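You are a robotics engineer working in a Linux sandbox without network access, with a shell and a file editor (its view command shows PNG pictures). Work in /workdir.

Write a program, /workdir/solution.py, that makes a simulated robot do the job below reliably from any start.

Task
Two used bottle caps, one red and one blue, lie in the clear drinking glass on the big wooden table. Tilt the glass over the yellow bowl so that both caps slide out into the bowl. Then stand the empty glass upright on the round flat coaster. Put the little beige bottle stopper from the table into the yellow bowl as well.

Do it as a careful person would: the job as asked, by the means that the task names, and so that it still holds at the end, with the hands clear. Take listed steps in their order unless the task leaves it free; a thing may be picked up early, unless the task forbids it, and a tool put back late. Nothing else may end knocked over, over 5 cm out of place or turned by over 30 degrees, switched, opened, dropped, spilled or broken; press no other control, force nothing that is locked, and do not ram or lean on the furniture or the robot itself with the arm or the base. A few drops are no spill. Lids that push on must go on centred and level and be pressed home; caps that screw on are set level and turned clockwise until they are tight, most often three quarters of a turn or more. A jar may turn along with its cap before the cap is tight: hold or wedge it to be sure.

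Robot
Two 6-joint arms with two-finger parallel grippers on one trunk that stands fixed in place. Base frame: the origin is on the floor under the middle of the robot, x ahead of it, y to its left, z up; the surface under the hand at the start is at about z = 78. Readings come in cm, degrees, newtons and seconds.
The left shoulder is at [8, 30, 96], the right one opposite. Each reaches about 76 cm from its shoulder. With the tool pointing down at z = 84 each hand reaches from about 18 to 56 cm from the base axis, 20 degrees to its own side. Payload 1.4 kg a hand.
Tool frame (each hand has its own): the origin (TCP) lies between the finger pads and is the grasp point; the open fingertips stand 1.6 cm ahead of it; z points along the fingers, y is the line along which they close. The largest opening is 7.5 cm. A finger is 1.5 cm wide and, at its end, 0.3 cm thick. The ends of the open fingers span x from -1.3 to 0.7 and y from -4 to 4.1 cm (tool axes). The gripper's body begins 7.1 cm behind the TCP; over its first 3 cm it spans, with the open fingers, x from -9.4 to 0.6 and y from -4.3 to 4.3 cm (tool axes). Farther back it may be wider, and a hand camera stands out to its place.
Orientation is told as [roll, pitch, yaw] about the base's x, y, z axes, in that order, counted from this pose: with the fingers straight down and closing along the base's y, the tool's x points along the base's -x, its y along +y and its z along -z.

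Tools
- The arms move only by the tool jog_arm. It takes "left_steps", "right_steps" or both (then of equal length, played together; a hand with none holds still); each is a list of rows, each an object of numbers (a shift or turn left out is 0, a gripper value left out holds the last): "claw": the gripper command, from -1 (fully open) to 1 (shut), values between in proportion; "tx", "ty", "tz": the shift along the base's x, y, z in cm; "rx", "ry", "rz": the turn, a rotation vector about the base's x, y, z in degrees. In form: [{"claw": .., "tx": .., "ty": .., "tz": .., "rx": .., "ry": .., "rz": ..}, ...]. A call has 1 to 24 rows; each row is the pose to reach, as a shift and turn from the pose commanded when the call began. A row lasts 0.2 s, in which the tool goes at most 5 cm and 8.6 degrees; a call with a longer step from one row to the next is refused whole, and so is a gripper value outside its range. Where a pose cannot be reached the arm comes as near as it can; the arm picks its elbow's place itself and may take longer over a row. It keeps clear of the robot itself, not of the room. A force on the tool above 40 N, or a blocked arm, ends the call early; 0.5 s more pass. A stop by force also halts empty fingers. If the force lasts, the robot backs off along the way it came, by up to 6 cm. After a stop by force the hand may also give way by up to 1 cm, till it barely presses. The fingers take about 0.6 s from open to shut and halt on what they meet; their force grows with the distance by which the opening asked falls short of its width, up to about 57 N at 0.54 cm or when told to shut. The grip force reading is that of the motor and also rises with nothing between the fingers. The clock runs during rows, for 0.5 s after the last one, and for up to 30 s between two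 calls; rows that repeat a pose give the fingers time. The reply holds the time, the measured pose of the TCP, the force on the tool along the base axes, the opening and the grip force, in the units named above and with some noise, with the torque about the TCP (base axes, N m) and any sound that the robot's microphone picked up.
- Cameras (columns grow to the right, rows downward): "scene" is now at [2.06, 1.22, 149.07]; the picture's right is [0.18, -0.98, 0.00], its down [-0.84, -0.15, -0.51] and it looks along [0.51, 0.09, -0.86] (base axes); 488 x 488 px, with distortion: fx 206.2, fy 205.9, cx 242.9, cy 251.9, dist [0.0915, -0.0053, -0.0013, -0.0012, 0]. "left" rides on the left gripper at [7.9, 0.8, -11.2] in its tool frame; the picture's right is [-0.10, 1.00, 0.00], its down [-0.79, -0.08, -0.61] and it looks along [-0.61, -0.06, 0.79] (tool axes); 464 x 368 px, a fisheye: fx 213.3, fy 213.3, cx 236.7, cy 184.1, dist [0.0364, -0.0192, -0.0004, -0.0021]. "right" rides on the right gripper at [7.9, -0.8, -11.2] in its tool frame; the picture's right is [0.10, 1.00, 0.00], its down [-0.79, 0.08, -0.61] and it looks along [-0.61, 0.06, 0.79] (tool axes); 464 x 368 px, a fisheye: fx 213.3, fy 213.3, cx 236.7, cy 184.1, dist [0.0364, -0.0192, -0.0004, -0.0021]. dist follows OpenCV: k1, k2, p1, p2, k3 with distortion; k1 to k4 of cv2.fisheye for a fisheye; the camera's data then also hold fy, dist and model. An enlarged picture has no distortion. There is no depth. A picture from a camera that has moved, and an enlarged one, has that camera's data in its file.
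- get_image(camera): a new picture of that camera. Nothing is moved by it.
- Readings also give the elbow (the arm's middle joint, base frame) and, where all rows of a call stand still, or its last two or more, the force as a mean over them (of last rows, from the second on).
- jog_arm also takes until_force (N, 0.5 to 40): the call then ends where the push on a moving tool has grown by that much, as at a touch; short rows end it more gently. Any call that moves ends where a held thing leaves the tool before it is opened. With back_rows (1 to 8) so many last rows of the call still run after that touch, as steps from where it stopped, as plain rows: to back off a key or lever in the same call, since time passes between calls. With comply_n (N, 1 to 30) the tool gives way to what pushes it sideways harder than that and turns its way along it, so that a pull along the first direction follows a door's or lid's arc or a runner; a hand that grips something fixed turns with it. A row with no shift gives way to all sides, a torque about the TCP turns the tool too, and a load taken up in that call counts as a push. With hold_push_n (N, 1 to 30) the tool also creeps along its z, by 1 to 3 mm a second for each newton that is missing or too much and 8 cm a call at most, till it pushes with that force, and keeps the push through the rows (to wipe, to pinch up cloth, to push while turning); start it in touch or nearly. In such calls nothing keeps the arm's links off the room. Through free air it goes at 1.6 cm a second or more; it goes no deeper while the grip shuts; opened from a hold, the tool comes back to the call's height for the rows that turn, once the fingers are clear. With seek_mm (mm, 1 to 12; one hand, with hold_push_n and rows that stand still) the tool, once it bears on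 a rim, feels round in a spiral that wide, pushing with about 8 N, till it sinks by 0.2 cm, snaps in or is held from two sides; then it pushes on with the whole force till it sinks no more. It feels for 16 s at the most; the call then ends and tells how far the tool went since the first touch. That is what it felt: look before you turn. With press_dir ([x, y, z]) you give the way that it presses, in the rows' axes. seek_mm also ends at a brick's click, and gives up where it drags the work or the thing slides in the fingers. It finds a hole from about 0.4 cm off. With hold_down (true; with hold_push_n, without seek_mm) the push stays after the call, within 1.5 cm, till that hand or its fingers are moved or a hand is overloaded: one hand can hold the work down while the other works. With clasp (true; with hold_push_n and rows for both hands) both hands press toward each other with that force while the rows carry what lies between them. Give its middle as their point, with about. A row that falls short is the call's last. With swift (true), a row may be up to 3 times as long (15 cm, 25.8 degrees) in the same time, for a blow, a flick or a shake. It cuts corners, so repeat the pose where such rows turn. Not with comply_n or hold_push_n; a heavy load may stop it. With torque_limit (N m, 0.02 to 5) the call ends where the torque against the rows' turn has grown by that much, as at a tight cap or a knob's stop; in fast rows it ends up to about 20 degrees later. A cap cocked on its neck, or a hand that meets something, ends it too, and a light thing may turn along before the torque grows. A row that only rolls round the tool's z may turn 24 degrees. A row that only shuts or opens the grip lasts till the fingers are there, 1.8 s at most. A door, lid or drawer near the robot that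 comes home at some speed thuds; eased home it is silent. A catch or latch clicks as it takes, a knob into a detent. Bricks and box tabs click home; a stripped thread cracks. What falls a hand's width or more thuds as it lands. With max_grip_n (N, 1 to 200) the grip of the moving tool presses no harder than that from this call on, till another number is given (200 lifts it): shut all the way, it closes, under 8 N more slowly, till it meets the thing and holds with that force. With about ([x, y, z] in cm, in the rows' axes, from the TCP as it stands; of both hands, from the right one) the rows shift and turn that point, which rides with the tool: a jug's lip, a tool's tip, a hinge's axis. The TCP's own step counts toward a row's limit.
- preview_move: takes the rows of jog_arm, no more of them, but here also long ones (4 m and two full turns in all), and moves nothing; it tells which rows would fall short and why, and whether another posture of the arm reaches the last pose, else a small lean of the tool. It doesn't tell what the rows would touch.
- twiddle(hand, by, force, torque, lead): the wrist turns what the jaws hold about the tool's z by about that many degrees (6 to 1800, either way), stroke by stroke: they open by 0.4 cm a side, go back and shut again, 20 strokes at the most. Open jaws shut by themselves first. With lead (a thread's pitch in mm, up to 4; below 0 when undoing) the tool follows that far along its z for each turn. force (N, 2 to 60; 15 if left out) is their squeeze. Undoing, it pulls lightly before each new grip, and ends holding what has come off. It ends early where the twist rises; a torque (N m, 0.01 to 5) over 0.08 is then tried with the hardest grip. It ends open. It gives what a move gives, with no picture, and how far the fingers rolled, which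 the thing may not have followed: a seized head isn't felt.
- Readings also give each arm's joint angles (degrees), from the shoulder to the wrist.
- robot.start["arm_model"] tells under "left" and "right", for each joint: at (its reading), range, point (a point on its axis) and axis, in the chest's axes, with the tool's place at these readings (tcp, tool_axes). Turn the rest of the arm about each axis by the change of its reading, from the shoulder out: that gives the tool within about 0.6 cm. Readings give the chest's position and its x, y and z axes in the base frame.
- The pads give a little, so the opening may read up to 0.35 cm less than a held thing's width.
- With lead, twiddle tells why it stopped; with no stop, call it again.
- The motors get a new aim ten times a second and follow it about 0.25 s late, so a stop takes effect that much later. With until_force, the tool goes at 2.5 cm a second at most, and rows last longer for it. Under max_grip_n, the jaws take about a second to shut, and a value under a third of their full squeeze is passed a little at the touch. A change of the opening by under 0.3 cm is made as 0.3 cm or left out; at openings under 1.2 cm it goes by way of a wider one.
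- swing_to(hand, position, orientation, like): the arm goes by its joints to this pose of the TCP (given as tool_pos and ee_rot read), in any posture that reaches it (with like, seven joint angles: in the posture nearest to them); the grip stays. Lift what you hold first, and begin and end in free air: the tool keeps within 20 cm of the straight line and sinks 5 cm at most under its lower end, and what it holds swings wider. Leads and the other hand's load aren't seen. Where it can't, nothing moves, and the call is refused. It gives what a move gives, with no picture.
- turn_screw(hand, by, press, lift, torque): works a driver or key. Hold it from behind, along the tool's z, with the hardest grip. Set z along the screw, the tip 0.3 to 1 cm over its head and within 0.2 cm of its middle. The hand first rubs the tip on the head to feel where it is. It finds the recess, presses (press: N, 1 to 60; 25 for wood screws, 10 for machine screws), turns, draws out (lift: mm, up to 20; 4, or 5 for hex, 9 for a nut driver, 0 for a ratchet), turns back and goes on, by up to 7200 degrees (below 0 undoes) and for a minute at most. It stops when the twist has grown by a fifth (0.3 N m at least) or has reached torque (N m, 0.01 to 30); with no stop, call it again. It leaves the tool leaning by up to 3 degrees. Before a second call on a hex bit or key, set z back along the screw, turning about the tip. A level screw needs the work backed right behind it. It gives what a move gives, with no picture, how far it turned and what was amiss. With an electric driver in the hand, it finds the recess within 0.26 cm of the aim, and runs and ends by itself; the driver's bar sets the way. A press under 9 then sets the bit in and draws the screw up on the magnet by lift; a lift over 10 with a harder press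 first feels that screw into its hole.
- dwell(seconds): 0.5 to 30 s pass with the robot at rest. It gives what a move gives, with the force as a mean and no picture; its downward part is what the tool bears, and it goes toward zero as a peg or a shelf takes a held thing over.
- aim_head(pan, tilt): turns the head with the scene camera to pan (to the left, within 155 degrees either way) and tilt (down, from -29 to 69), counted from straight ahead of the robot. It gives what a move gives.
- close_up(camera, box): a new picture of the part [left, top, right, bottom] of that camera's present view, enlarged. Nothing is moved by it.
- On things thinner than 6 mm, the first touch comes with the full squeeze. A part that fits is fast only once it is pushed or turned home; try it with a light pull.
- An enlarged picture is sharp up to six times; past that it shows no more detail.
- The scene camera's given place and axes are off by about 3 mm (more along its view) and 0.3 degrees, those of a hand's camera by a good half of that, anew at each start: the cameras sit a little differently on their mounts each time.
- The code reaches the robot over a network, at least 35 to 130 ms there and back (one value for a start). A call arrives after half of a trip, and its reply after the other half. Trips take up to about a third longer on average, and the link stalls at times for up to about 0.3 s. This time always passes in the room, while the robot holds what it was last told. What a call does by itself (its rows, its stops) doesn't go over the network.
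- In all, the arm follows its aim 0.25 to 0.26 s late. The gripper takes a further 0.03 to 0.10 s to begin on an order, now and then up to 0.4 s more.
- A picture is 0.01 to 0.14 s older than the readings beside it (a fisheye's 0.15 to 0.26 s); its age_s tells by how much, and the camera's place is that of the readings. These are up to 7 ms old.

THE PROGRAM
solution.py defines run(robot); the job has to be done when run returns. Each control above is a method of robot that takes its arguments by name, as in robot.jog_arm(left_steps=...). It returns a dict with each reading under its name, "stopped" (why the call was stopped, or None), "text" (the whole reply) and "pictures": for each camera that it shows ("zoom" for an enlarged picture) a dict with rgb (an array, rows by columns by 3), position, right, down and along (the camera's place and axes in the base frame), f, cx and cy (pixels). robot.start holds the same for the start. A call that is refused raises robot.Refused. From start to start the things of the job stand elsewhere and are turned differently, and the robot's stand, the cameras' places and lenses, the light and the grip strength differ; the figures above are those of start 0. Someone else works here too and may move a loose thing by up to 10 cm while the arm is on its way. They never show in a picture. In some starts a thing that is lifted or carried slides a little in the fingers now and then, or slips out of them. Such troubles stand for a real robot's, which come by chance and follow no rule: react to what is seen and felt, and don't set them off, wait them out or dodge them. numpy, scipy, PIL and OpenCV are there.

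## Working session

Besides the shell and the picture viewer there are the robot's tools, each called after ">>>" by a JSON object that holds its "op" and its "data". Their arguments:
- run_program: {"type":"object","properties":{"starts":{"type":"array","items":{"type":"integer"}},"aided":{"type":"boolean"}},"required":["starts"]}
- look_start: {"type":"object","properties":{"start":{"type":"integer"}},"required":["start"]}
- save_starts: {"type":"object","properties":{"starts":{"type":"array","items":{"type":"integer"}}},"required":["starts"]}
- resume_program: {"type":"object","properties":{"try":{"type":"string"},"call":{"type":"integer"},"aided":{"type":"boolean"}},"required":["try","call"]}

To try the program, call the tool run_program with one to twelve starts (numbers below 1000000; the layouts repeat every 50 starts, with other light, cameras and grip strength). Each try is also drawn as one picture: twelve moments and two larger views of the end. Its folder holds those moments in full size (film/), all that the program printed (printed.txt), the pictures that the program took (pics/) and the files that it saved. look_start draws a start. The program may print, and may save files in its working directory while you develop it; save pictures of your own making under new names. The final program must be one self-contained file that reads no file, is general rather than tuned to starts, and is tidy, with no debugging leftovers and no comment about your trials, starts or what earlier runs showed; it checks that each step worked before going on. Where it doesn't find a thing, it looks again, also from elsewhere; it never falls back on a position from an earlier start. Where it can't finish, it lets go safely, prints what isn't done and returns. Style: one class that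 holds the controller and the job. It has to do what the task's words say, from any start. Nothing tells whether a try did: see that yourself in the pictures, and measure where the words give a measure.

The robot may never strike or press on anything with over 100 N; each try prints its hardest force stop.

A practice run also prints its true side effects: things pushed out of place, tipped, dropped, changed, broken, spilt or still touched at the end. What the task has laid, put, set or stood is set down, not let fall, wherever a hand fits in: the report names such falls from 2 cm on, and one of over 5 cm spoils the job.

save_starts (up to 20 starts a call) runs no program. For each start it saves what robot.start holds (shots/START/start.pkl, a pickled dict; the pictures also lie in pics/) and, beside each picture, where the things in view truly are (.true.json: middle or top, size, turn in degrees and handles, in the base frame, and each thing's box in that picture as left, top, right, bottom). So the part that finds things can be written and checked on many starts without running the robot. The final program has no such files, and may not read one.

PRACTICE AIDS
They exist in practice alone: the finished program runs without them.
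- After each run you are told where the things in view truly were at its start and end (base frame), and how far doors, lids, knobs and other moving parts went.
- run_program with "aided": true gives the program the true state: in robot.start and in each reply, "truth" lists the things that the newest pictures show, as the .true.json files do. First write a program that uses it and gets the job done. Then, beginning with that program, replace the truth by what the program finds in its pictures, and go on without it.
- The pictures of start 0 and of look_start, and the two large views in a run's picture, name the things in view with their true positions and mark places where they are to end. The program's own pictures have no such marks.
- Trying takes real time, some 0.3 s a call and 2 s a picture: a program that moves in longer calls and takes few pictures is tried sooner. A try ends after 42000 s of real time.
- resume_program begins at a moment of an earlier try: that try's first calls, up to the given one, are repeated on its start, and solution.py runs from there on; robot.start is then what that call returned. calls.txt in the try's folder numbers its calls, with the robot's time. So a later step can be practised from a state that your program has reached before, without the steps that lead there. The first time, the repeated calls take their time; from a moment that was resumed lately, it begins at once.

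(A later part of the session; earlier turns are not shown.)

```bash
cd /workdir && ls -la && wc -l main.py devwrap.py && cat main.py
```

```text
total 192
drwxr-xr-x  7 agent agent  4096 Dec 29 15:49 .
drwxr-xr-x 22 root  root   4096 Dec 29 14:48 ..
-rw-r--r--  1 agent agent  1012 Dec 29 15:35 body.py
-rw-r--r--  1 agent agent  3039 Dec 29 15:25 devbase.py
-rw-r--r--  1 agent agent  3005 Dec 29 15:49 devwrap.py
-rw-r--r--  1 agent agent  2980 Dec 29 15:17 lib.py
-rw-r--r--  1 agent agent 43774 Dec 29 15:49 main.py
-rw-r--r--  1 agent agent    37 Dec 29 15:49 mk.sh
-rw-r--r--  1 agent agent   438 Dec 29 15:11 mont.py
drwxr-xr-x  2 agent agent  4096 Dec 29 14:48 pics
-rw-r--r--  1 agent agent  4958 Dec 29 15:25 reg.py
drwxr-xr-x 18 agent agent  4096 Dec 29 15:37 runs
drwxr-xr-x 32 agent agent  4096 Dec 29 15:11 shots
-rw-r--r--  1 agent agent   749 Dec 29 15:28 show.py
-rw-r--r--  1 agent agent 46779 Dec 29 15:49 solution.py
drwxr-xr-x  3 agent agent  4096 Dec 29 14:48 start0
-rw-r--r--  1 agent agent   508 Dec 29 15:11 summ.py
-rw-r--r--  1 agent agent   681 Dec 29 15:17 t1.py
-rw-r--r--  1 agent agent  1118 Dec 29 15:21 t2.py
-rw-r--r--  1 agent agent  1485 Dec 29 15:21 t3.py
-rw-r--r--  1 agent agent  1921 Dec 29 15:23 t4.py
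-rw-r--r--  1 agent agent   816 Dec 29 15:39 t5.py
-rw-r--r--  1 agent agent  1397 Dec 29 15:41 t6.py
-rw-r--r--  1 agent agent  1498 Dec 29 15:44 t7.py
-rw-r--r--  1 agent agent  1551 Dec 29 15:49 t8.py
drwxr-xr-x  2 agent agent  4096 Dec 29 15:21 v
  911 main.py
   56 devwrap.py
  967 total
"""Pour two bottle caps from a glass into a bowl, stand the glass on a coaster and
put a cork into the bowl.

The head camera finds the things and maps the grain of the table top. Matching a
hand camera's picture with that map tells where the hand truly is. Poses are 4 x 4
matrices in the base frame, lengths are in cm and angles in degrees.
"""
import functools
import itertools

import cv2
import numpy as np
from scipy.optimize import least_squares
from scipy.spatial.transform import Rotation

HANDS = ("left", "right")
TABLE = 78.0
# Things as solids of revolution: radius at the foot, radius at the top, height.
SOLIDS = {
    "glass": (2.4, 3.35, 9.3),
    "bowl": (4.4, 7.35, 6.1),
    "coaster": (4.7, 4.7, 0.6),
    "cork": (1.1, 1.1, 3.8),
}
BOWL_FLOOR = 0.45
# The least score at which a thing counts as found.
FOUND = {"glass": 0.33, "bowl": 0.42, "coaster": 0.5, "cork": 0.55}
OPENING = 7.5
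PARKED = np.array([-35.0, 0.0, 70.0, 60.0, 90.0, 0.0])
# How far each joint trails its command, and how far it sags under the glass.
FRICTION = np.array([0.2, 0.55, 0.42, 0.45, 0.3, 0.3])
SAG = np.array([0.0, 0.45, 0.4, 0.3, 0.0, 0.0])
# The map of the table top: its corner, the side of a cell and its size in cells.
MAP_CORNER, CELL, MAP_SIZE = np.array([15.0, -70.0]), 0.125, (720, 1120)


# ---------------------------------------------------------------- geometry

def shift(x=0.0, y=0.0, z=0.0):
    pose = np.eye(4)
    pose[:3, 3] = x, y, z
    return pose


def turn(axis, angle):
    """The turn about the x, y or z axis."""
    i, j = {"x": (1, 2), "y": (2, 0), "z": (0, 1)}[axis]
    pose = np.eye(4)
    pose[i, i] = pose[j, j] = np.cos(np.radians(angle))
    pose[j, i] = np.sin(np.radians(angle))
    pose[i, j] = -pose[j, i]
    return pose


def apply(pose, points):
    return np.asarray(points, float) @ pose[:3, :3].T + pose[:3, 3]


def difference(start, end):
    """The shift and the rotation vector that lead from one pose to another."""
    spin = Rotation.from_matrix(end[:3, :3] @ start[:3, :3].T).as_rotvec(degrees=True)
    return np.r_[end[:3, 3] - start[:3, 3], spin]


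def displaced(pose, change):
    """The pose, shifted and turned about its own origin."""
    result = pose.copy()
    result[:3, 3] += change[:3]
    result[:3, :3] = Rotation.from_rotvec(change[3:], degrees=True).as_matrix() @ pose[:3, :3]
    return result


def row_count(change, step, angle):
    return int(max(np.linalg.norm(change[:3]) / step, np.linalg.norm(change[3:]) / angle)) + 1


def tilt_of(pose):
    return np.degrees(np.arccos(np.clip(pose[2, 2], -1, 1)))


@functools.lru_cache(maxsize=None)
def solid_points(name, rings=2, count=24):
    """Points on the wall of a thing that stands at the origin."""
    foot, top, height = SOLIDS[name]
    angle = np.linspace(0, 2 * np.pi, count, endpoint=False)
    return np.vstack([
        np.c_[r * np.cos(angle), r * np.sin(angle), np.full(count, z)]
        for r, z in zip(np.linspace(foot, top, rings), np.linspace(0, height, rings))])


@functools.lru_cache(maxsize=None)
def hand_points(gap):
    """Points on the fingers, the gripper's body and the camera, in the tool frame."""
    points = []
    for z in np.linspace(1.6, -7.1, 10):
        edge = np.interp(-z, [-1.6, 2.5, 3.6, 4.5, 5.8], [-0.6, -3.9, -6.0, -8.0, -8.9])
        thick = np.interp(-z, [-1.6, 5.8], [0.3, 2.7])
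        across = np.linspace(edge, 0.7, int((0.7 - edge) / 1.5) + 2)
        faces = [gap / 2, -gap / 2, gap / 2 + thick, -gap / 2 - thick]
        points += itertools.product(across, faces, [z])
    points += itertools.product(np.linspace(-9.4, 0.6, 7), np.linspace(-4.3, 4.3, 7), [-7.1, -9.0])
    points += [(-4.4 + 3.2 * np.cos(a), 3.2 * np.sin(a), z)
               for a in np.arange(10) * np.pi / 5 for z in np.arange(-10.0, -21.0, -2.0)]
    points += itertools.product(np.arange(-1.0, 8.0, 1.5), [-1.0, 1.0], [-11.3, -12.7])
    points += itertools.product([6.9, 8.6, 10.3], [-2.1, 0.0, 2.1], [-10.5, -12.1, -13.7])
    return np.array(points)


def distance_to(name, place, points):
    """Signed distance of points from a standing thing; the bowl is hollow."""
    foot, top, height = SOLIDS[name]
    r = np.hypot(points[:, 0] - place[0], points[:, 1] - place[1])
    z = points[:, 2] - place[2]
    if name == "bowl":
        along = np.clip(((r - foot) * (top - foot) + z * height) / ((top - foot) ** 2 + height ** 2), 0, 1)
        return np.hypot(r - foot - along * (top - foot), z - along * height) - 0.3
    out, over = r - top, z - height
    return np.where((out > 0) & (over > 0), np.hypot(out, over), np.maximum(out, over))


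# ---------------------------------------------------------------- pictures

def camera_pose(picture):
    pose = shift(*picture["position"])
    axes = np.column_stack([picture[key] for key in ("right", "down", "along")])
    pose[:3, :3] = Rotation.from_matrix(axes).as_matrix()
    return pose


def project(picture, points):
    """Pixels of points of the base frame; those far off the lens's axis get -1."""
    local = apply(np.linalg.inv(picture["pose"]), points)
    x, y, z = local[..., 0], local[..., 1], local[..., 2]
    visible = z > 0.4 * np.linalg.norm(local, axis=-1)
    u, v = x / np.maximum(z, 1e-3), y / np.maximum(z, 1e-3)
    r2 = u * u + v * v + 1e-12
    if picture.get("model") == "fisheye":
        angle = np.arctan(np.sqrt(r2))
        gain = angle * np.polyval([*picture["dist"][::-1], 1], angle ** 2) / np.sqrt(r2)
        u, v = u * gain, v * gain
    elif picture.get("model") == "radial":
        k1, k2, p1, p2, k3 = picture["dist"]
        gain = np.polyval([k3, k2, k1, 1], r2)
        u, v = (u * gain + 2 * p1 * u * v + p2 * (r2 + 2 * u * u),
                v * gain + p1 * (r2 + 2 * v * v) + 2 * p2 * u * v)
    pixels = np.stack([picture["cx"] + picture["f"] * u,
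                       picture["cy"] + picture.get("fy", picture["f"]) * v], -1)
    return np.where(visible[..., None], pixels, -1.0)


def level_grid(corner, size, z, cell=CELL):
    x, y = np.meshgrid(*[c + cell * np.arange(n) for c, n in zip(corner, size)], indexing="ij")
    return np.dstack([x, y, np.full_like(x, z)])


def sample(picture, layer, points):
    """The values of a picture's layer at a grid of points; zero where it doesn't reach."""
    pixels = project(picture, points).astype(np.float32)
    return cv2.remap(layer.astype(np.float32), pixels[..., 0], pixels[..., 1], cv2.INTER_LINEAR)


def through(picture, points, z):
    """Where the camera's rays through points meet the level z."""
    eye = picture["pose"][:3, 3]
    rays = np.asarray(points, float) - eye
    return eye + rays * (z - eye[2]) / np.minimum(rays[..., 2:], -1e-3)


def layers(picture):
    """Brightness and colour classes, taken relative to the wood in the same picture."""
    rgb = cv2.GaussianBlur(picture["rgb"].astype(np.float32), (0, 0), 0.9) + 4
    warm, sallow = np.log(rgb[..., 0] / rgb[..., 1]), np.log(rgb[..., 1] / rgb[..., 2])
    lit = rgb.max(axis=2) > 45
    likely = lit & (warm > 0.15) & (sallow < 0.8 * warm + 0.08) & (sallow > -0.1)
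    usual = [np.median(a[likely]) if likely.sum() > 500 else b for a, b in ((warm, 0.37), (sallow, 0.2))]
    warm, sallow = warm - usual[0], sallow - usual[1]
    yellow = sallow - 0.6 * warm
    grey = np.log(picture["rgb"].astype(np.float32) @ np.float32([0.3, 0.5, 0.2]) + 8)
    return {
        "grey": grey,
        "wood": lit & (abs(yellow) < 0.135) & (warm > -0.22) & (warm < 0.3),
        "tan": (yellow >= 0.135) & (yellow < 0.48) & (warm > -0.27) & (rgb[..., 0] > 30),
        "yellow": lit & (yellow >= 0.42) & (warm > -0.3),
        "red": lit & (warm > 0.33) & (sallow < 0.5 * warm - 0.12),
        "blue": lit & (warm + sallow < -0.95),
    }


def grain(grey, valid):
    """The fine pattern of the wood with even contrast."""
    weight = valid.astype(np.float32)

    def blur(values, sigma):
        return (cv2.GaussianBlur(values * weight, (0, 0), sigma)
                / (cv2.GaussianBlur(weight, (0, 0), sigma) + 1e-4))

    detail = blur(grey, 0.9) - blur(grey, 7)
    return np.clip(detail / (np.sqrt(blur(detail ** 2, 14)) + 0.004), -3, 3) * weight


def peak(scores):
    """The best score and its place in cells, interpolated."""
    _, best, _, (j, i) = cv2.minMaxLoc(scores)
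    place = np.array([i, j], float)
    if not (0 < i < scores.shape[0] - 1 and 0 < j < scores.shape[1] - 1):
        return 0.0, place
    for k, (a, b) in enumerate([(scores[i - 1, j], scores[i + 1, j]), (scores[i, j - 1], scores[i, j + 1])]):
        place[k] += (b - a) / (2 * (2 * best - a - b) + 1e-9)
    return best, place


def outline_kernel(offsets, band):
    """Weights that are positive just inside the hull of these points and negative just outside."""
    half = int((abs(offsets).max() + band) / CELL) + 2
    hull = cv2.convexHull((offsets[:, ::-1] / CELL * 4 + half * 4 + 1.5).round().astype(np.int32))
    body = cv2.fillConvexPoly(np.zeros((8 * half + 4,) * 2, np.uint8), hull, 1)
    depth = (cv2.distanceTransform(body, cv2.DIST_L2, 5)
             - cv2.distanceTransform(1 - body, cv2.DIST_L2, 5)) * CELL / 4
    inner, outer = (depth > 0) & (depth < band), (depth <= 0) & (depth > -band)
    kernel = (inner / inner.sum() - outer / outer.sum()).astype(np.float32) * 8
    return cv2.resize(kernel, (2 * half + 1,) * 2, interpolation=cv2.INTER_AREA)


def find_outline(picture, evidence, points, centre, reach, band):
    """Score and place of the solid, given by points about its foot, that fits the evidence best."""
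    level = TABLE + points[:, 2].max() * 0.6
    place = np.r_[centre[:2], TABLE]
    for radius in (reach, 2.0):
        anchor = through(picture, place + [0, 0, level - TABLE], level)[:2]
        offsets = through(picture, place + points, level)[:, :2] - anchor
        if abs(offsets).max() > 25:
            return 0.0, place
        kernel = outline_kernel(offsets, band)
        cells = int(radius / CELL)
        margin = cells + len(kernel) // 2
        seen = sample(picture, evidence, level_grid(anchor - margin * CELL, [2 * margin + 1] * 2, level))
        score, at = peak(cv2.matchTemplate(seen, kernel, cv2.TM_CCORR))
        place = place + [*(at - cells) * CELL, 0]
    return score, place


def find_rim(picture, centre, reach, foot=TABLE):
    """Score and place of the standing glass, from the thin dark ring of its rim."""
    _, radius, height = SOLIDS["glass"]
    cells, half = int(reach / CELL), int(radius / CELL) + 4
    grid = level_grid(centre[:2] - (cells + half) * CELL, [2 * (cells + half) + 1] * 2, foot + height)
    grey = sample(picture, picture["grey"], grid)
    dark = cv2.morphologyEx(grey, cv2.MORPH_BLACKHAT, cv2.getStructuringElement(cv2.MORPH_ELLIPSE, (7, 7)))
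    off = abs(np.hypot(*np.mgrid[-half:half + 1, -half:half + 1]) * CELL - (radius - 0.11))
    ring, beside = np.exp(-(off / 0.1) ** 2), np.exp(-((off - 0.42) / 0.1) ** 2)
    kernel = (ring / ring.sum() - beside / beside.sum()).astype(np.float32)
    score, at = peak(cv2.matchTemplate(np.clip(dark / 0.35, 0, 1), kernel, cv2.TM_CCORR))
    return score, np.r_[centre[:2] + (at - cells) * CELL, foot]


def find(picture, name, centre, reach):
    """Score (1 for a perfect fit) and place of a standing thing near centre."""
    if name == "glass":
        return find_rim(picture, centre, reach)
    own = picture["yellow" if name == "bowl" else "tan"]
    evidence = 2 * own.astype(np.float32) - (picture["wood"] | picture["tan"] | picture["yellow"])
    return find_outline(picture, evidence, solid_points(name), centre, reach, 0.5 if name == "cork" else 0.9)


def match_grain(pattern, picture, search, step):
    """Pairs of table points, as a picture places them and as the map has them, with scores."""
    eye = picture["pose"][:3, 3]
    height, half = eye[2] - TABLE, 16
    middle = (eye[:2] + 8 * picture["pose"][:2, 2] - MAP_CORNER) / CELL
    extent = min(30, 2.4 * height + 6) / CELL
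    low = np.clip(middle - extent, 0, MAP_SIZE).astype(int)
    high = np.clip(middle + extent, 0, MAP_SIZE).astype(int)
    if (high - low).min() < 2 * (half + search):
        return np.zeros((0, 7))
    grid = level_grid(MAP_CORNER + low * CELL, high - low, TABLE)
    valid = sample(picture, cv2.erode(picture["wood"].astype(np.uint8), np.ones((5, 5))), grid) > 0.99
    valid &= np.linalg.norm(grid - eye, axis=2) < 3.4 * height
    seen = grain(sample(picture, picture["grey"], grid), valid)
    known = np.pad(pattern, search)[low[0]:, low[1]:]
    pairs = []
    for i, j in itertools.product(*[range(half, n - half, step) for n in seen.shape]):
        patch = np.s_[i - half:i + half + 1, j - half:j + half + 1]
        if valid[patch].mean() > 0.75:
            window = known[i - half:i + half + 1 + 2 * search, j - half:j + half + 1 + 2 * search]
            score, at = peak(cv2.matchTemplate(window, seen[patch], cv2.TM_CCORR_NORMED))
            if score > 0.3:
                pairs.append([*grid[i, j], *(grid[i, j] + [*(at - search) * CELL, 0]), score])
    return np.reshape(pairs, (-1, 7))


def fit_camera(picture, pairs, tolerance):
    """The camera's pose that most pairs agree with, and how many do."""
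    start = picture["pose"]
    local = apply(np.linalg.inv(start), pairs[:, :3])
    score = pairs[:, 6]

    def misses(change):
        pose = displaced(start, change)
        return (through({"pose": pose}, apply(pose, local), TABLE) - pairs[:, 3:6])[:, :2]

    base = misses(np.zeros(6))
    slope = np.stack([(misses(0.01 * e) - base) / 0.01 for e in np.eye(6)], -1)
    prior = np.array([0.06] * 3 + [0.025] * 3)
    random, guesses = np.random.default_rng(0), []
< truncated lines 336-641 >
....robot.get_image(camera="scene")["pictures"]["scene"])
        centres = [np.array([52.0, y, TABLE]) for y in (32, 0, -32)]
        pictures = [self.close_up(centre, 23) for centre in centres]
        grid = level_grid(MAP_CORNER, MAP_SIZE, TABLE)
        seen = [sample(p, cv2.erode(p["wood"].astype(np.uint8), np.ones((5, 5))), grid) > 0.99 for p in pictures]
        total = sum(grain(sample(p, p["grey"], grid), valid) for p, valid in zip(pictures, seen))
        self.pattern = (total / np.maximum(sum(seen), 1)).astype(np.float32)
        self.places = {}
        for name in SOLIDS:
            if name not in self.held.values():
                score, place = max((find(p, name, c, 32) for p, c in zip(pictures, centres)), key=lambda f: f[0])
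                if score > FOUND[name]:
                    self.places[name] = place

    def sight(self, hand):
        """Take a picture with the hand's camera and learn from it where the hand truly is."""
        picture = self.prepared(self.robot.get_image(camera=hand)["pictures"][hand])
        read = self.read_pose(hand)
        mount = np.linalg.inv(read) @ picture["pose"]
        picture["pose"] = self.pose(hand) @ mount
        found = register(self.pattern, picture)
        picture["sure"] = False
        if found is not None:
            error = difference(read, found @ np.linalg.inv(mount))
            if np.linalg.norm(error[:3]) < 4 and np.linalg.norm(error[3:]) < 14:
                self.error[hand] = error
                picture.update(pose=found, sure=True)
        return picture

    def look(self, hand, name):
        """Where a thing is now, by the hand's camera or else the head's; None if neither sees it."""
        last = self.places[name]
        picture = self.sight(hand)
        if picture["sure"] and name != "glass":
            score, place = find(picture, name, last, 12)
            if score > FOUND[name]:
                return place
        score, place = find(self.close_up(last + [0, 0, SOLIDS[name][2]], 14), name, last, 12)
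        return place if score > FOUND[name] else None

    def has_moved(self, hand, name, tolerance):
        """Look for a thing again and note its place; tell whether a new plan is needed."""
        place = self.look(hand, name)
        if place is None:
            self.survey()
            self.require(name)
            return True
        moved = np.linalg.norm(place[:2] - self.places[name][:2]) > tolerance
        self.places[name] = place
        return moved

    def require(self, *names):
        missing = [name for name in names if name not in self.places]
        if missing:
            raise RuntimeError("not found: " + ", ".join(missing))

    # ------------------------------------------------------------ taking and putting

    def plan(self, hand, name, place, holds):
        """The best way to have the hand at a thing that stands at place.

        Gives the thing's frame, whose x points away from the hand, and the hold; or None.
        """
        outward = place[:2] - self.arm[hand]["base"][:2]
        bearing = np.degrees(np.arctan2(outward[1], outward[0]))
        points = hand_points(OPENING if name == "glass" else 4.6)
        best, least = None, np.inf
        for (rank, hold), swing in itertools.product(enumerate(holds), range(-90, 91, 6)):
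            frame = shift(*place) @ turn("z", bearing + swing)
            poses = [frame @ shift(*way) @ np.linalg.inv(hold) for way in WAYS[name].values()]
            if 1.2 * rank + abs(swing) / 25 >= least or any(self.solve(hand, p, 3) is None for p in poses):
                continue
            room = min(self.clearance(apply(p, points), [name, "coaster"]) for p in poses)
            cost = 1.2 * rank + abs(swing) / 25 + 2.5 * max(0.0, 3.0 - room)
            if room > 0.6 and cost < least:
                best, least = (frame, hold), cost
        return best

    def take(self, hand, name):
        """Grip a thing and lift it, following it if it is moved meanwhile."""
        opening, force, narrowest, widest = GRIPS[name]
        for _ in range(8):
            choice = self.plan(hand, name, self.places[name], HOLDS[name])
            if choice is None:
                raise RuntimeError(f"the {hand} hand finds no way to the {name}")
            frame, hold = choice

            def station(way):
                frame[:3, 3] = self.places[name]
                return frame @ shift(*WAYS[name][way]) @ np.linalg.inv(hold)

            self.travel(hand, station("above"), opening)
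            if self.has_moved(hand, name, 1.0):
                continue
            self.line(hand, station("before"))
            if self.has_moved(hand, name, 1.0):
                self.rise(hand)
                continue
            self.line(hand, station("near"), 1.0)
            self.align(hand, station("near"))
            self.line(hand, station("at"), 0.7)
            self.align(hand, station("at"), 0.25)
            self.set_fingers(hand, 0.0, max_grip_n=force)
            self.state = self.robot.dwell(seconds=0.5)
            if not narrowest < self.gap(hand) < widest:
                self.set_fingers(hand, opening)
                self.line(hand, station("before"), 1.0)
                raise RuntimeError(f"the {hand} hand missed the {name}")
            self.hold[hand] = np.linalg.inv(self.pose(hand)) @ frame
            self.hold[hand][1, 3] = 0.0
            self.held[hand], self.width[hand] = name, self.gap(hand)
            del self.places[name]
            return self.rise(hand)
        raise RuntimeError(f"the {name} doesn't stay where it was seen")

    def put(self, hand, spot, target=None):
        """Set the held thing down at spot(), which may depend on where target is seen."""
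        name = self.held[hand]
        for _ in range(8):
            choice = self.plan(hand, name, spot(), [self.hold[hand]])
            if choice is None:
                return False
            frame = choice[0]

            def station(way):
                frame[:3, 3] = spot()
                return frame @ shift(*WAYS[name][way]) @ np.linalg.inv(self.hold[hand])

            self.travel(hand, station("above"))
            if target and self.has_moved(hand, target, 1.0):
                continue
            self.line(hand, station("over"))
            self.align(hand, station("over"), 0.3)
            self.touch_down(hand, station("at"))
            resting = self.pose(hand)
            self.held[hand] = None
            self.places[name] = frame[:3, 3].copy()
            self.set_fingers(hand, GRIPS[name][0])
            self.line(hand, shift(*frame[:3, :3] @ WAYS[name]["before"]) @ resting, 1.0)
            self.rise(hand)
            return True
        raise RuntimeError(f"the {target} doesn't stay where it was seen")

    def touch_down(self, hand, rest):
        """Lower the held thing in small steps until the hand no longer follows."""
        heights = [self.pose(hand)[2, 3] - rest[2, 3]]
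        for aim in np.arange(heights[0] - 0.3, -2.5, -0.3):
            self.through_poses(hand, [shift(z=aim) @ rest])
            heights.append(self.pose(hand)[2, 3] - rest[2, 3])
            behind = heights[-1] - aim
            stalled = len(heights) > 2 and heights[-3] - heights[-1] < 0.22
            if stalled and behind > (0.4 if heights[-1] < 0.5 else 1.0):
                break
        self.through_poses(hand, [shift(z=heights[-1]) @ rest])

    def free_spots(self, name):
        """Places between the arms with room for a thing, the roomiest and most central first."""
        spots = [np.array([x, y, TABLE]) for x in np.arange(41.0, 60.0, 3) for y in np.arange(-15.0, 16.0, 3)]
        room = [min(self.clearance(spot + solid_points(name)), 6.0) for spot in spots]
        order = np.argsort([np.linalg.norm(s[:2] - [49, 0]) / 5 - r for s, r in zip(spots, room)])
        return [spots[k] for k in order if room[k] > 1.5]

    def carry(self, name, spot, target):
        """Bring a thing to spot(), by way of the table where one arm can't reach both places."""
        for _ in range(4):
            hand = next((h for h in HANDS if self.held[h] == name), None)
            if hand is None:
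                hand = self.hand_for(name, spot())
                self.take(hand, name)
            if self.put(hand, spot, target):
                return
            self.pass_over(hand)
        raise RuntimeError(f"neither hand brings the {name} to the {target}")

    def hand_for(self, name, goal):
        """The hand nearest to the goal among those that reach the thing."""
        self.require(name)
        for hand in sorted(HANDS, key=lambda h: np.linalg.norm(goal[:2] - self.arm[h]["base"][:2])):
            if self.plan(hand, name, self.places[name], HOLDS[name]):
                self.park(HANDS[1 - HANDS.index(hand)])
                return hand
        raise RuntimeError(f"the {name} is out of reach")

    def pass_over(self, hand):
        """Stand the held thing where the other hand can take it."""
        name, other = self.held[hand], HANDS[1 - HANDS.index(hand)]
        for spot in self.free_spots(name):
            if self.plan(other, name, spot, HOLDS[name][:1]) and self.put(hand, lambda: spot):
                return self.survey()
        raise RuntimeError(f"no room to pass the {name} to the {other} hand")

    # ------------------------------------------------------------ pouring

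    def pour_pose(self, hand, side, azimuth, tilt, above=0.0):
        """The tool's pose with the glass tilted over the bowl, as low as the hand allows.

        The glass tips towards azimuth, over the point of its lip that lies `side` degrees round
        from the one farthest from the hand.
        """
        _, radius, height = SOLIDS["glass"]
        lip = self.hold[hand] @ turn("z", side) @ shift(radius, 0, height)
        pose = (shift(*self.places["bowl"]) @ turn("z", azimuth) @ shift(-POUR_LEAD)
                @ turn("y", tilt) @ np.linalg.inv(lip))
        points = apply(pose, self.load_points(hand))
        floor = np.full(len(points), TABLE + above)
        for name, place in self.places.items():
            near = np.linalg.norm(points[:, :2] - place[:2], axis=1) < SOLIDS[name][1] + 1.8
            floor[near] = np.maximum(floor[near], place[2] + SOLIDS[name][2])
        return shift(z=(floor + 1.4 - points[:, 2]).max()) @ pose

    def plan_pour(self, hand, deepest):
        """The side and azimuth of the lowest pour that the arm can do to this tilt, or None."""
        start, options = self.joints(hand), []
        for side, azimuth in itertools.product(range(-70, 71, 10), range(0, 360, 10)):
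            path = []
            for tilt in (deepest, 98, 84, POUR_START):
                pose = self.pour_pose(hand, side, azimuth, tilt, 7.0 * (tilt == POUR_START))
                q = self.solve(hand, pose, 3)
                if q is None:
                    break
                links = np.array([link[:3, 3] for link in self.chain(hand, q)[:3]])
                if min(self.clearance(links), links[:, 2].min() - TABLE) < 6.5:
                    break
                path.append((q, apply(pose @ self.hold[hand], [0, 0, SOLIDS["glass"][2]])[2]))
            else:
                leeway = min(min(self.leeway(hand, q), (q[2] - self.arm[hand]["bend"] - 6) / 3) for q, _ in path)
                cost = (path[1][1] + 0.25 * max(0.0, 10 - leeway) + (abs(side) / 50) ** 3
                        + abs(path[-1][0] - start).max() / 60)
                options.append((cost, side, azimuth, [q for q, _ in path[::-1]]))
        for _, side, azimuth, path in sorted(options, key=lambda option: option[0])[:12]:
            on_the_way = [tilt_of(self.pose_at(hand, q) @ self.hold[hand]) for q in np.linspace(start, path[0], 12)]
            if max(on_the_way) < POUR_START + 6 and self.allowed(hand, [start] + path):
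                return side, azimuth
        return None

    def allowed(self, hand, corners):
        """Whether the robot would follow this path by the joints without falling short."""
        start = self.chain(hand, self.command[hand])[3]
        path = [q for a, b in zip(corners, corners[1:]) for q in np.linspace(a, b, 6)[1:]]
        rows = [dict(zip(("tx", "ty", "tz", "rx", "ry", "rz"), difference(start, self.chain(hand, q)[3]).tolist()))
                for q in path]
        return "fall short" not in self.robot.preview_move(**{hand + "_steps": rows})["text"]

    def caps_in_glass(self, hand, picture):
        """Whether the hand's camera shows a cap in the lower part of the held glass."""
        foot, _, _ = SOLIDS["glass"]
        lower = solid_points("glass", 4)[:72]
        outline = cv2.convexHull(project(picture, apply(self.pose(hand) @ self.hold[hand], lower)).astype(np.int32))
        inside = cv2.fillConvexPoly(np.zeros(picture["red"].shape, np.uint8), outline, 1) > 0
        return max((picture[colour] & inside).sum() for colour in ("red", "blue")) > 60

    def pour(self):
        """Tilt the glass over the bowl, farther each time, until it is empty."""
        self.require("bowl")
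        hand = next((h for h in HANDS if self.held[h] == "glass"), None)
        if hand is None:
            hand = self.hand_for("glass", self.places["bowl"])
            self.take(hand, "glass")
        tilts = [112, 124, 135]
        for _ in range(10):
            for deepest in (tilts[0], tilts[0] - 6):
                choice = self.plan_pour(hand, deepest)
                if choice:
                    break
            else:
                self.pass_over(hand)
                return self.pour()
            self.travel(hand, self.pour_pose(hand, *choice, POUR_START, 7.0))
            if self.has_moved(hand, "bowl", 1.5):
                continue
            self.line(hand, self.pour_pose(hand, *choice, 74), 1.0)
            self.align(hand, self.pour_pose(hand, *choice, 74), 0.4)
            down = [self.pour_pose(hand, *choice, tilt) for tilt in np.arange(76, deepest + 1, 1.5)]
            self.through_poses(hand, down)
            self.state = self.robot.dwell(seconds=1.0)
            self.through_poses(hand, down[::-3] + [self.pour_pose(hand, *choice, 72)])
            self.line(hand, self.pour_pose(hand, *choice, POUR_START, 7.0))
            if not self.caps_in_glass(hand, self.sight(hand)):
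                self.caps_poured = True
                return
            tilts = tilts[1:] or tilts
        raise RuntimeError("a cap stays in the glass")

    # ------------------------------------------------------------ the job

    def on_coaster(self):
        return self.places["coaster"] + [0, 0, SOLIDS["coaster"][2]]

    def in_bowl(self):
        return self.places["bowl"] + [0, 0, BOWL_FLOOR]

    def run(self):
        self.survey()
        self.pour()
        self.carry("glass", self.on_coaster, "coaster")
        self.survey()
        self.carry("cork", self.in_bowl, "bowl")
        self.survey()


def run(robot):
    Job(robot).run()
```

```bash
cd /workdir && cat devwrap.py mk.sh show.py t8.py && ls runs shots | head -80
```

```text
import pickle as _pk, traceback as _tb
_out=open('trace.txt','w')
def _f(a):
    if isinstance(a,np.ndarray):
        if a.shape==(4,4): return 'P'+str(a[:3,3].round(2).tolist())
        return str(a.round(2).tolist()) if a.size<8 else 'arr'
    if isinstance(a,(tuple,list)): return '('+','.join(_f(x) for x in a[:6])+')'
    if isinstance(a,dict): return 'pic' if 'rgb' in a else '{'+','.join(k+':'+_f(v) for k,v in a.items())+'}'
    if isinstance(a,(float,np.floating)): return f'{a:.2f}'
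    return 'fn' if callable(a) else str(a)
class _Rec:
    def __init__(s,r): s._r=r; s.start=r.start; s.Refused=r.Refused; s.log=[('start',r.start,r.start)]; s.st=r.start; s.T={}; s.job=None
    def __getattr__(s,n):
        def call(**k):
            r=getattr(s._r,n)(**k)
            if 'left_tool_pos' in r: s.st=r
            r2=dict(r); r2['args']=k
            if s.job is not None: r2['job']=_pk.loads(_pk.dumps({a:getattr(s.job,a) for a in('error','held','hold','places','width')}))
            s.log.append((k.get('camera',n) if n=='get_image' else n,r2,s.st))
            ex=[l for l in r['text'].split('\n') if 'reach' in l or 'sound' in l or 'short' in l or 'heard' in l]
            if r.get('stopped') or (ex and n!='preview_move') or 'short' in r['text']: print(len(s.log)-1,'!!',n,r.get('stopped'),ex,file=_out)
            for t in r.get('truth',[]):
                o=s.T.get(t['name']); 
                if 'cap' in t['name'] or 'bread' in t['name']: continue
                if o is None or np.linalg.norm(np.subtract(o,t['centre']))>0.4: print(len(s.log)-1,'   truth',t['name'],t['centre'],t.get('tilt'),file=_out); s.T[t['name']]=t['centre']
            return r
        return call
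def run(robot):
    rec=_Rec(robot); job=Job(rec); rec.job=job
    def wrap(o,n,extra=None,pre=False):
        fn=getattr(o,n) if o is job else o[n]
        def w(*a,**k):
            if pre: print(len(rec.log)-1,'>>',n,*[_f(x) for x in a],file=_out)
            r=fn(*a,**k)
            if not pre or extra: print(len(rec.log)-1,'  ',n,*[_f(x) for x in a],'->',_f(r),extra(a,r) if extra else '',file=_out)
            return r
        if o is job: setattr(o,n,w)
        else: o[n]=w
    for n in TRACE_PRE:
        if hasattr(job,n): wrap(job,n,pre=True)
    wrap(job,'survey',lambda a,r:_f(job.places),True)
    wrap(job,'sight',lambda a,r:f"{r['sure']} {_f(job.error[a[0]])} gap {job.gap(a[0])}")
    wrap(job,'align',lambda a,r:_f(difference(a[1],job.pose(a[0]))))
    wrap(job,'touch_down',lambda a,r:_f(difference(a[1],job.pose(a[0]))))
    for n in TRACE_POST:
        if hasattr(job,n): wrap(job,n)
    for n in TRACE_FN:
        if n in globals(): wrap(globals(),n)
    try: job.run()
    except Exception: _tb.print_exc(file=_out); print(_tb.format_exc()[-400:])
    finally: _out.flush(); _pk.dump(rec.log,open('log.pkl','wb'))
TRACE_PRE=['take','put','pour','pass_over','recover']
TRACE_POST=['plan_pour','caps_in_glass','look','caps_in_bowl','glass_stands','check_hold']
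TRACE_FN=['find']
cat main.py devwrap.py > solution.py
import sys
from lib import *
from PIL import Image
log=pickle.load(open(sys.argv[1]+'/log.pkl','rb')); tags=sys.argv[2].split(','); W=int(sys.argv[3]) if len(sys.argv)>3 else 4
sc=float(sys.argv[4]) if len(sys.argv)>4 else 1
ims=[]
for k,(n,r,st) in enumerate(log):
    if n in tags or str(k) in tags:
        for c in r['pictures'].values():
            im=np.zeros((488,488,3),np.uint8); a=c['rgb']; a=a[::-1,::-1] if a.shape[1]==464 else a; im[:a.shape[0],:a.shape[1]]=a
            cv2.putText(im,f'{k} {n}',(5,20),0,0.7,(0,255,0),2); ims.append(cv2.resize(im,None,fx=sc,fy=sc,interpolation=cv2.INTER_AREA))
while len(ims)%W: ims.append(ims[0]*0)
Image.fromarray(np.vstack([np.hstack(ims[i:i+W]) for i in range(0,len(ims),W)])).save('v/m0.png')
import time,types
from main import *
from lib import load,truth
np.set_printoptions(linewidth=200,suppress=True,precision=1)
for s in range(30):
    st=load(s); T={}
    for c in('left','right','scene'): T.update(truth(s,c))
    J=Job(types.SimpleNamespace(start=st)); J.allowed=lambda *a:True
    J.places={n:np.r_[T[m]['centre'][:2],78] for n,m in(('glass','ribbed glass'),('bowl','enamel bowl'),('coaster','cork coaster'),('cork','cork'))}
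    def pl(h,n,p,H):
        c=J.plan(h,n,p,H)
        if c is None: return '-'
        o=p[:2]-J.arm[h]['base'][:2]; sw=(np.degrees(np.arctan2(c[0][1,0],c[0][0,0])-np.arctan2(o[1],o[0]))+180)%360-180
        return f"{[i for i,x in enumerate(H) if x is c[1]][0]}/{sw:.0f}"
    t=time.time(); out=[pl('left','glass',J.places['glass'],HOLDS['glass'])]
    c=J.plan('left','glass',J.places['glass'],HOLDS['glass']); q=J.solve('left',shift(z=9)@c[0]@np.linalg.inv(c[1]))
    J.state=dict(st); J.state['left_joint angles']=np.insert(q,2,0); del J.places['glass']; J.held['left']='glass'; J.hold['left']=c[1]; J.width['left']=6.0
    ch=J.plan_pour('left',112); out.append(ch)
    if ch: P=J.pour_pose('left',*ch,98); out+= [J.solve('left',P).round(),round(apply(P@c[1]@turn('z',ch[0]),[3.35,0,9.3])[2]-78,1)]
    out+=['coaster',pl('left','glass',J.on_coaster(),[c[1]]),pl('right','glass',J.on_coaster(),HOLDS['glass'][:1]),'cork',pl('left','cork',J.places['cork'],HOLDS['cork'])]
    del J.places['cork']; out+=[pl('left','cork',J.in_bowl(),[H]) for H in HOLDS['cork']]
    print(s,*out,round(time.time()-t,1))
runs:
003_start0
004_start0
005_start0
006_start0
007_start1
007_start10
007_start13
007_start17
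007_start2
007_start22
007_start24
007_start28
007_start4
007_start6
007_start7
007_start9

shots:
0
1
10
11
12
13
14
15
16
17
18
19
2
20
21
22
23
24
25
26
27
28
29
3
4
5
6
7
8
9
```

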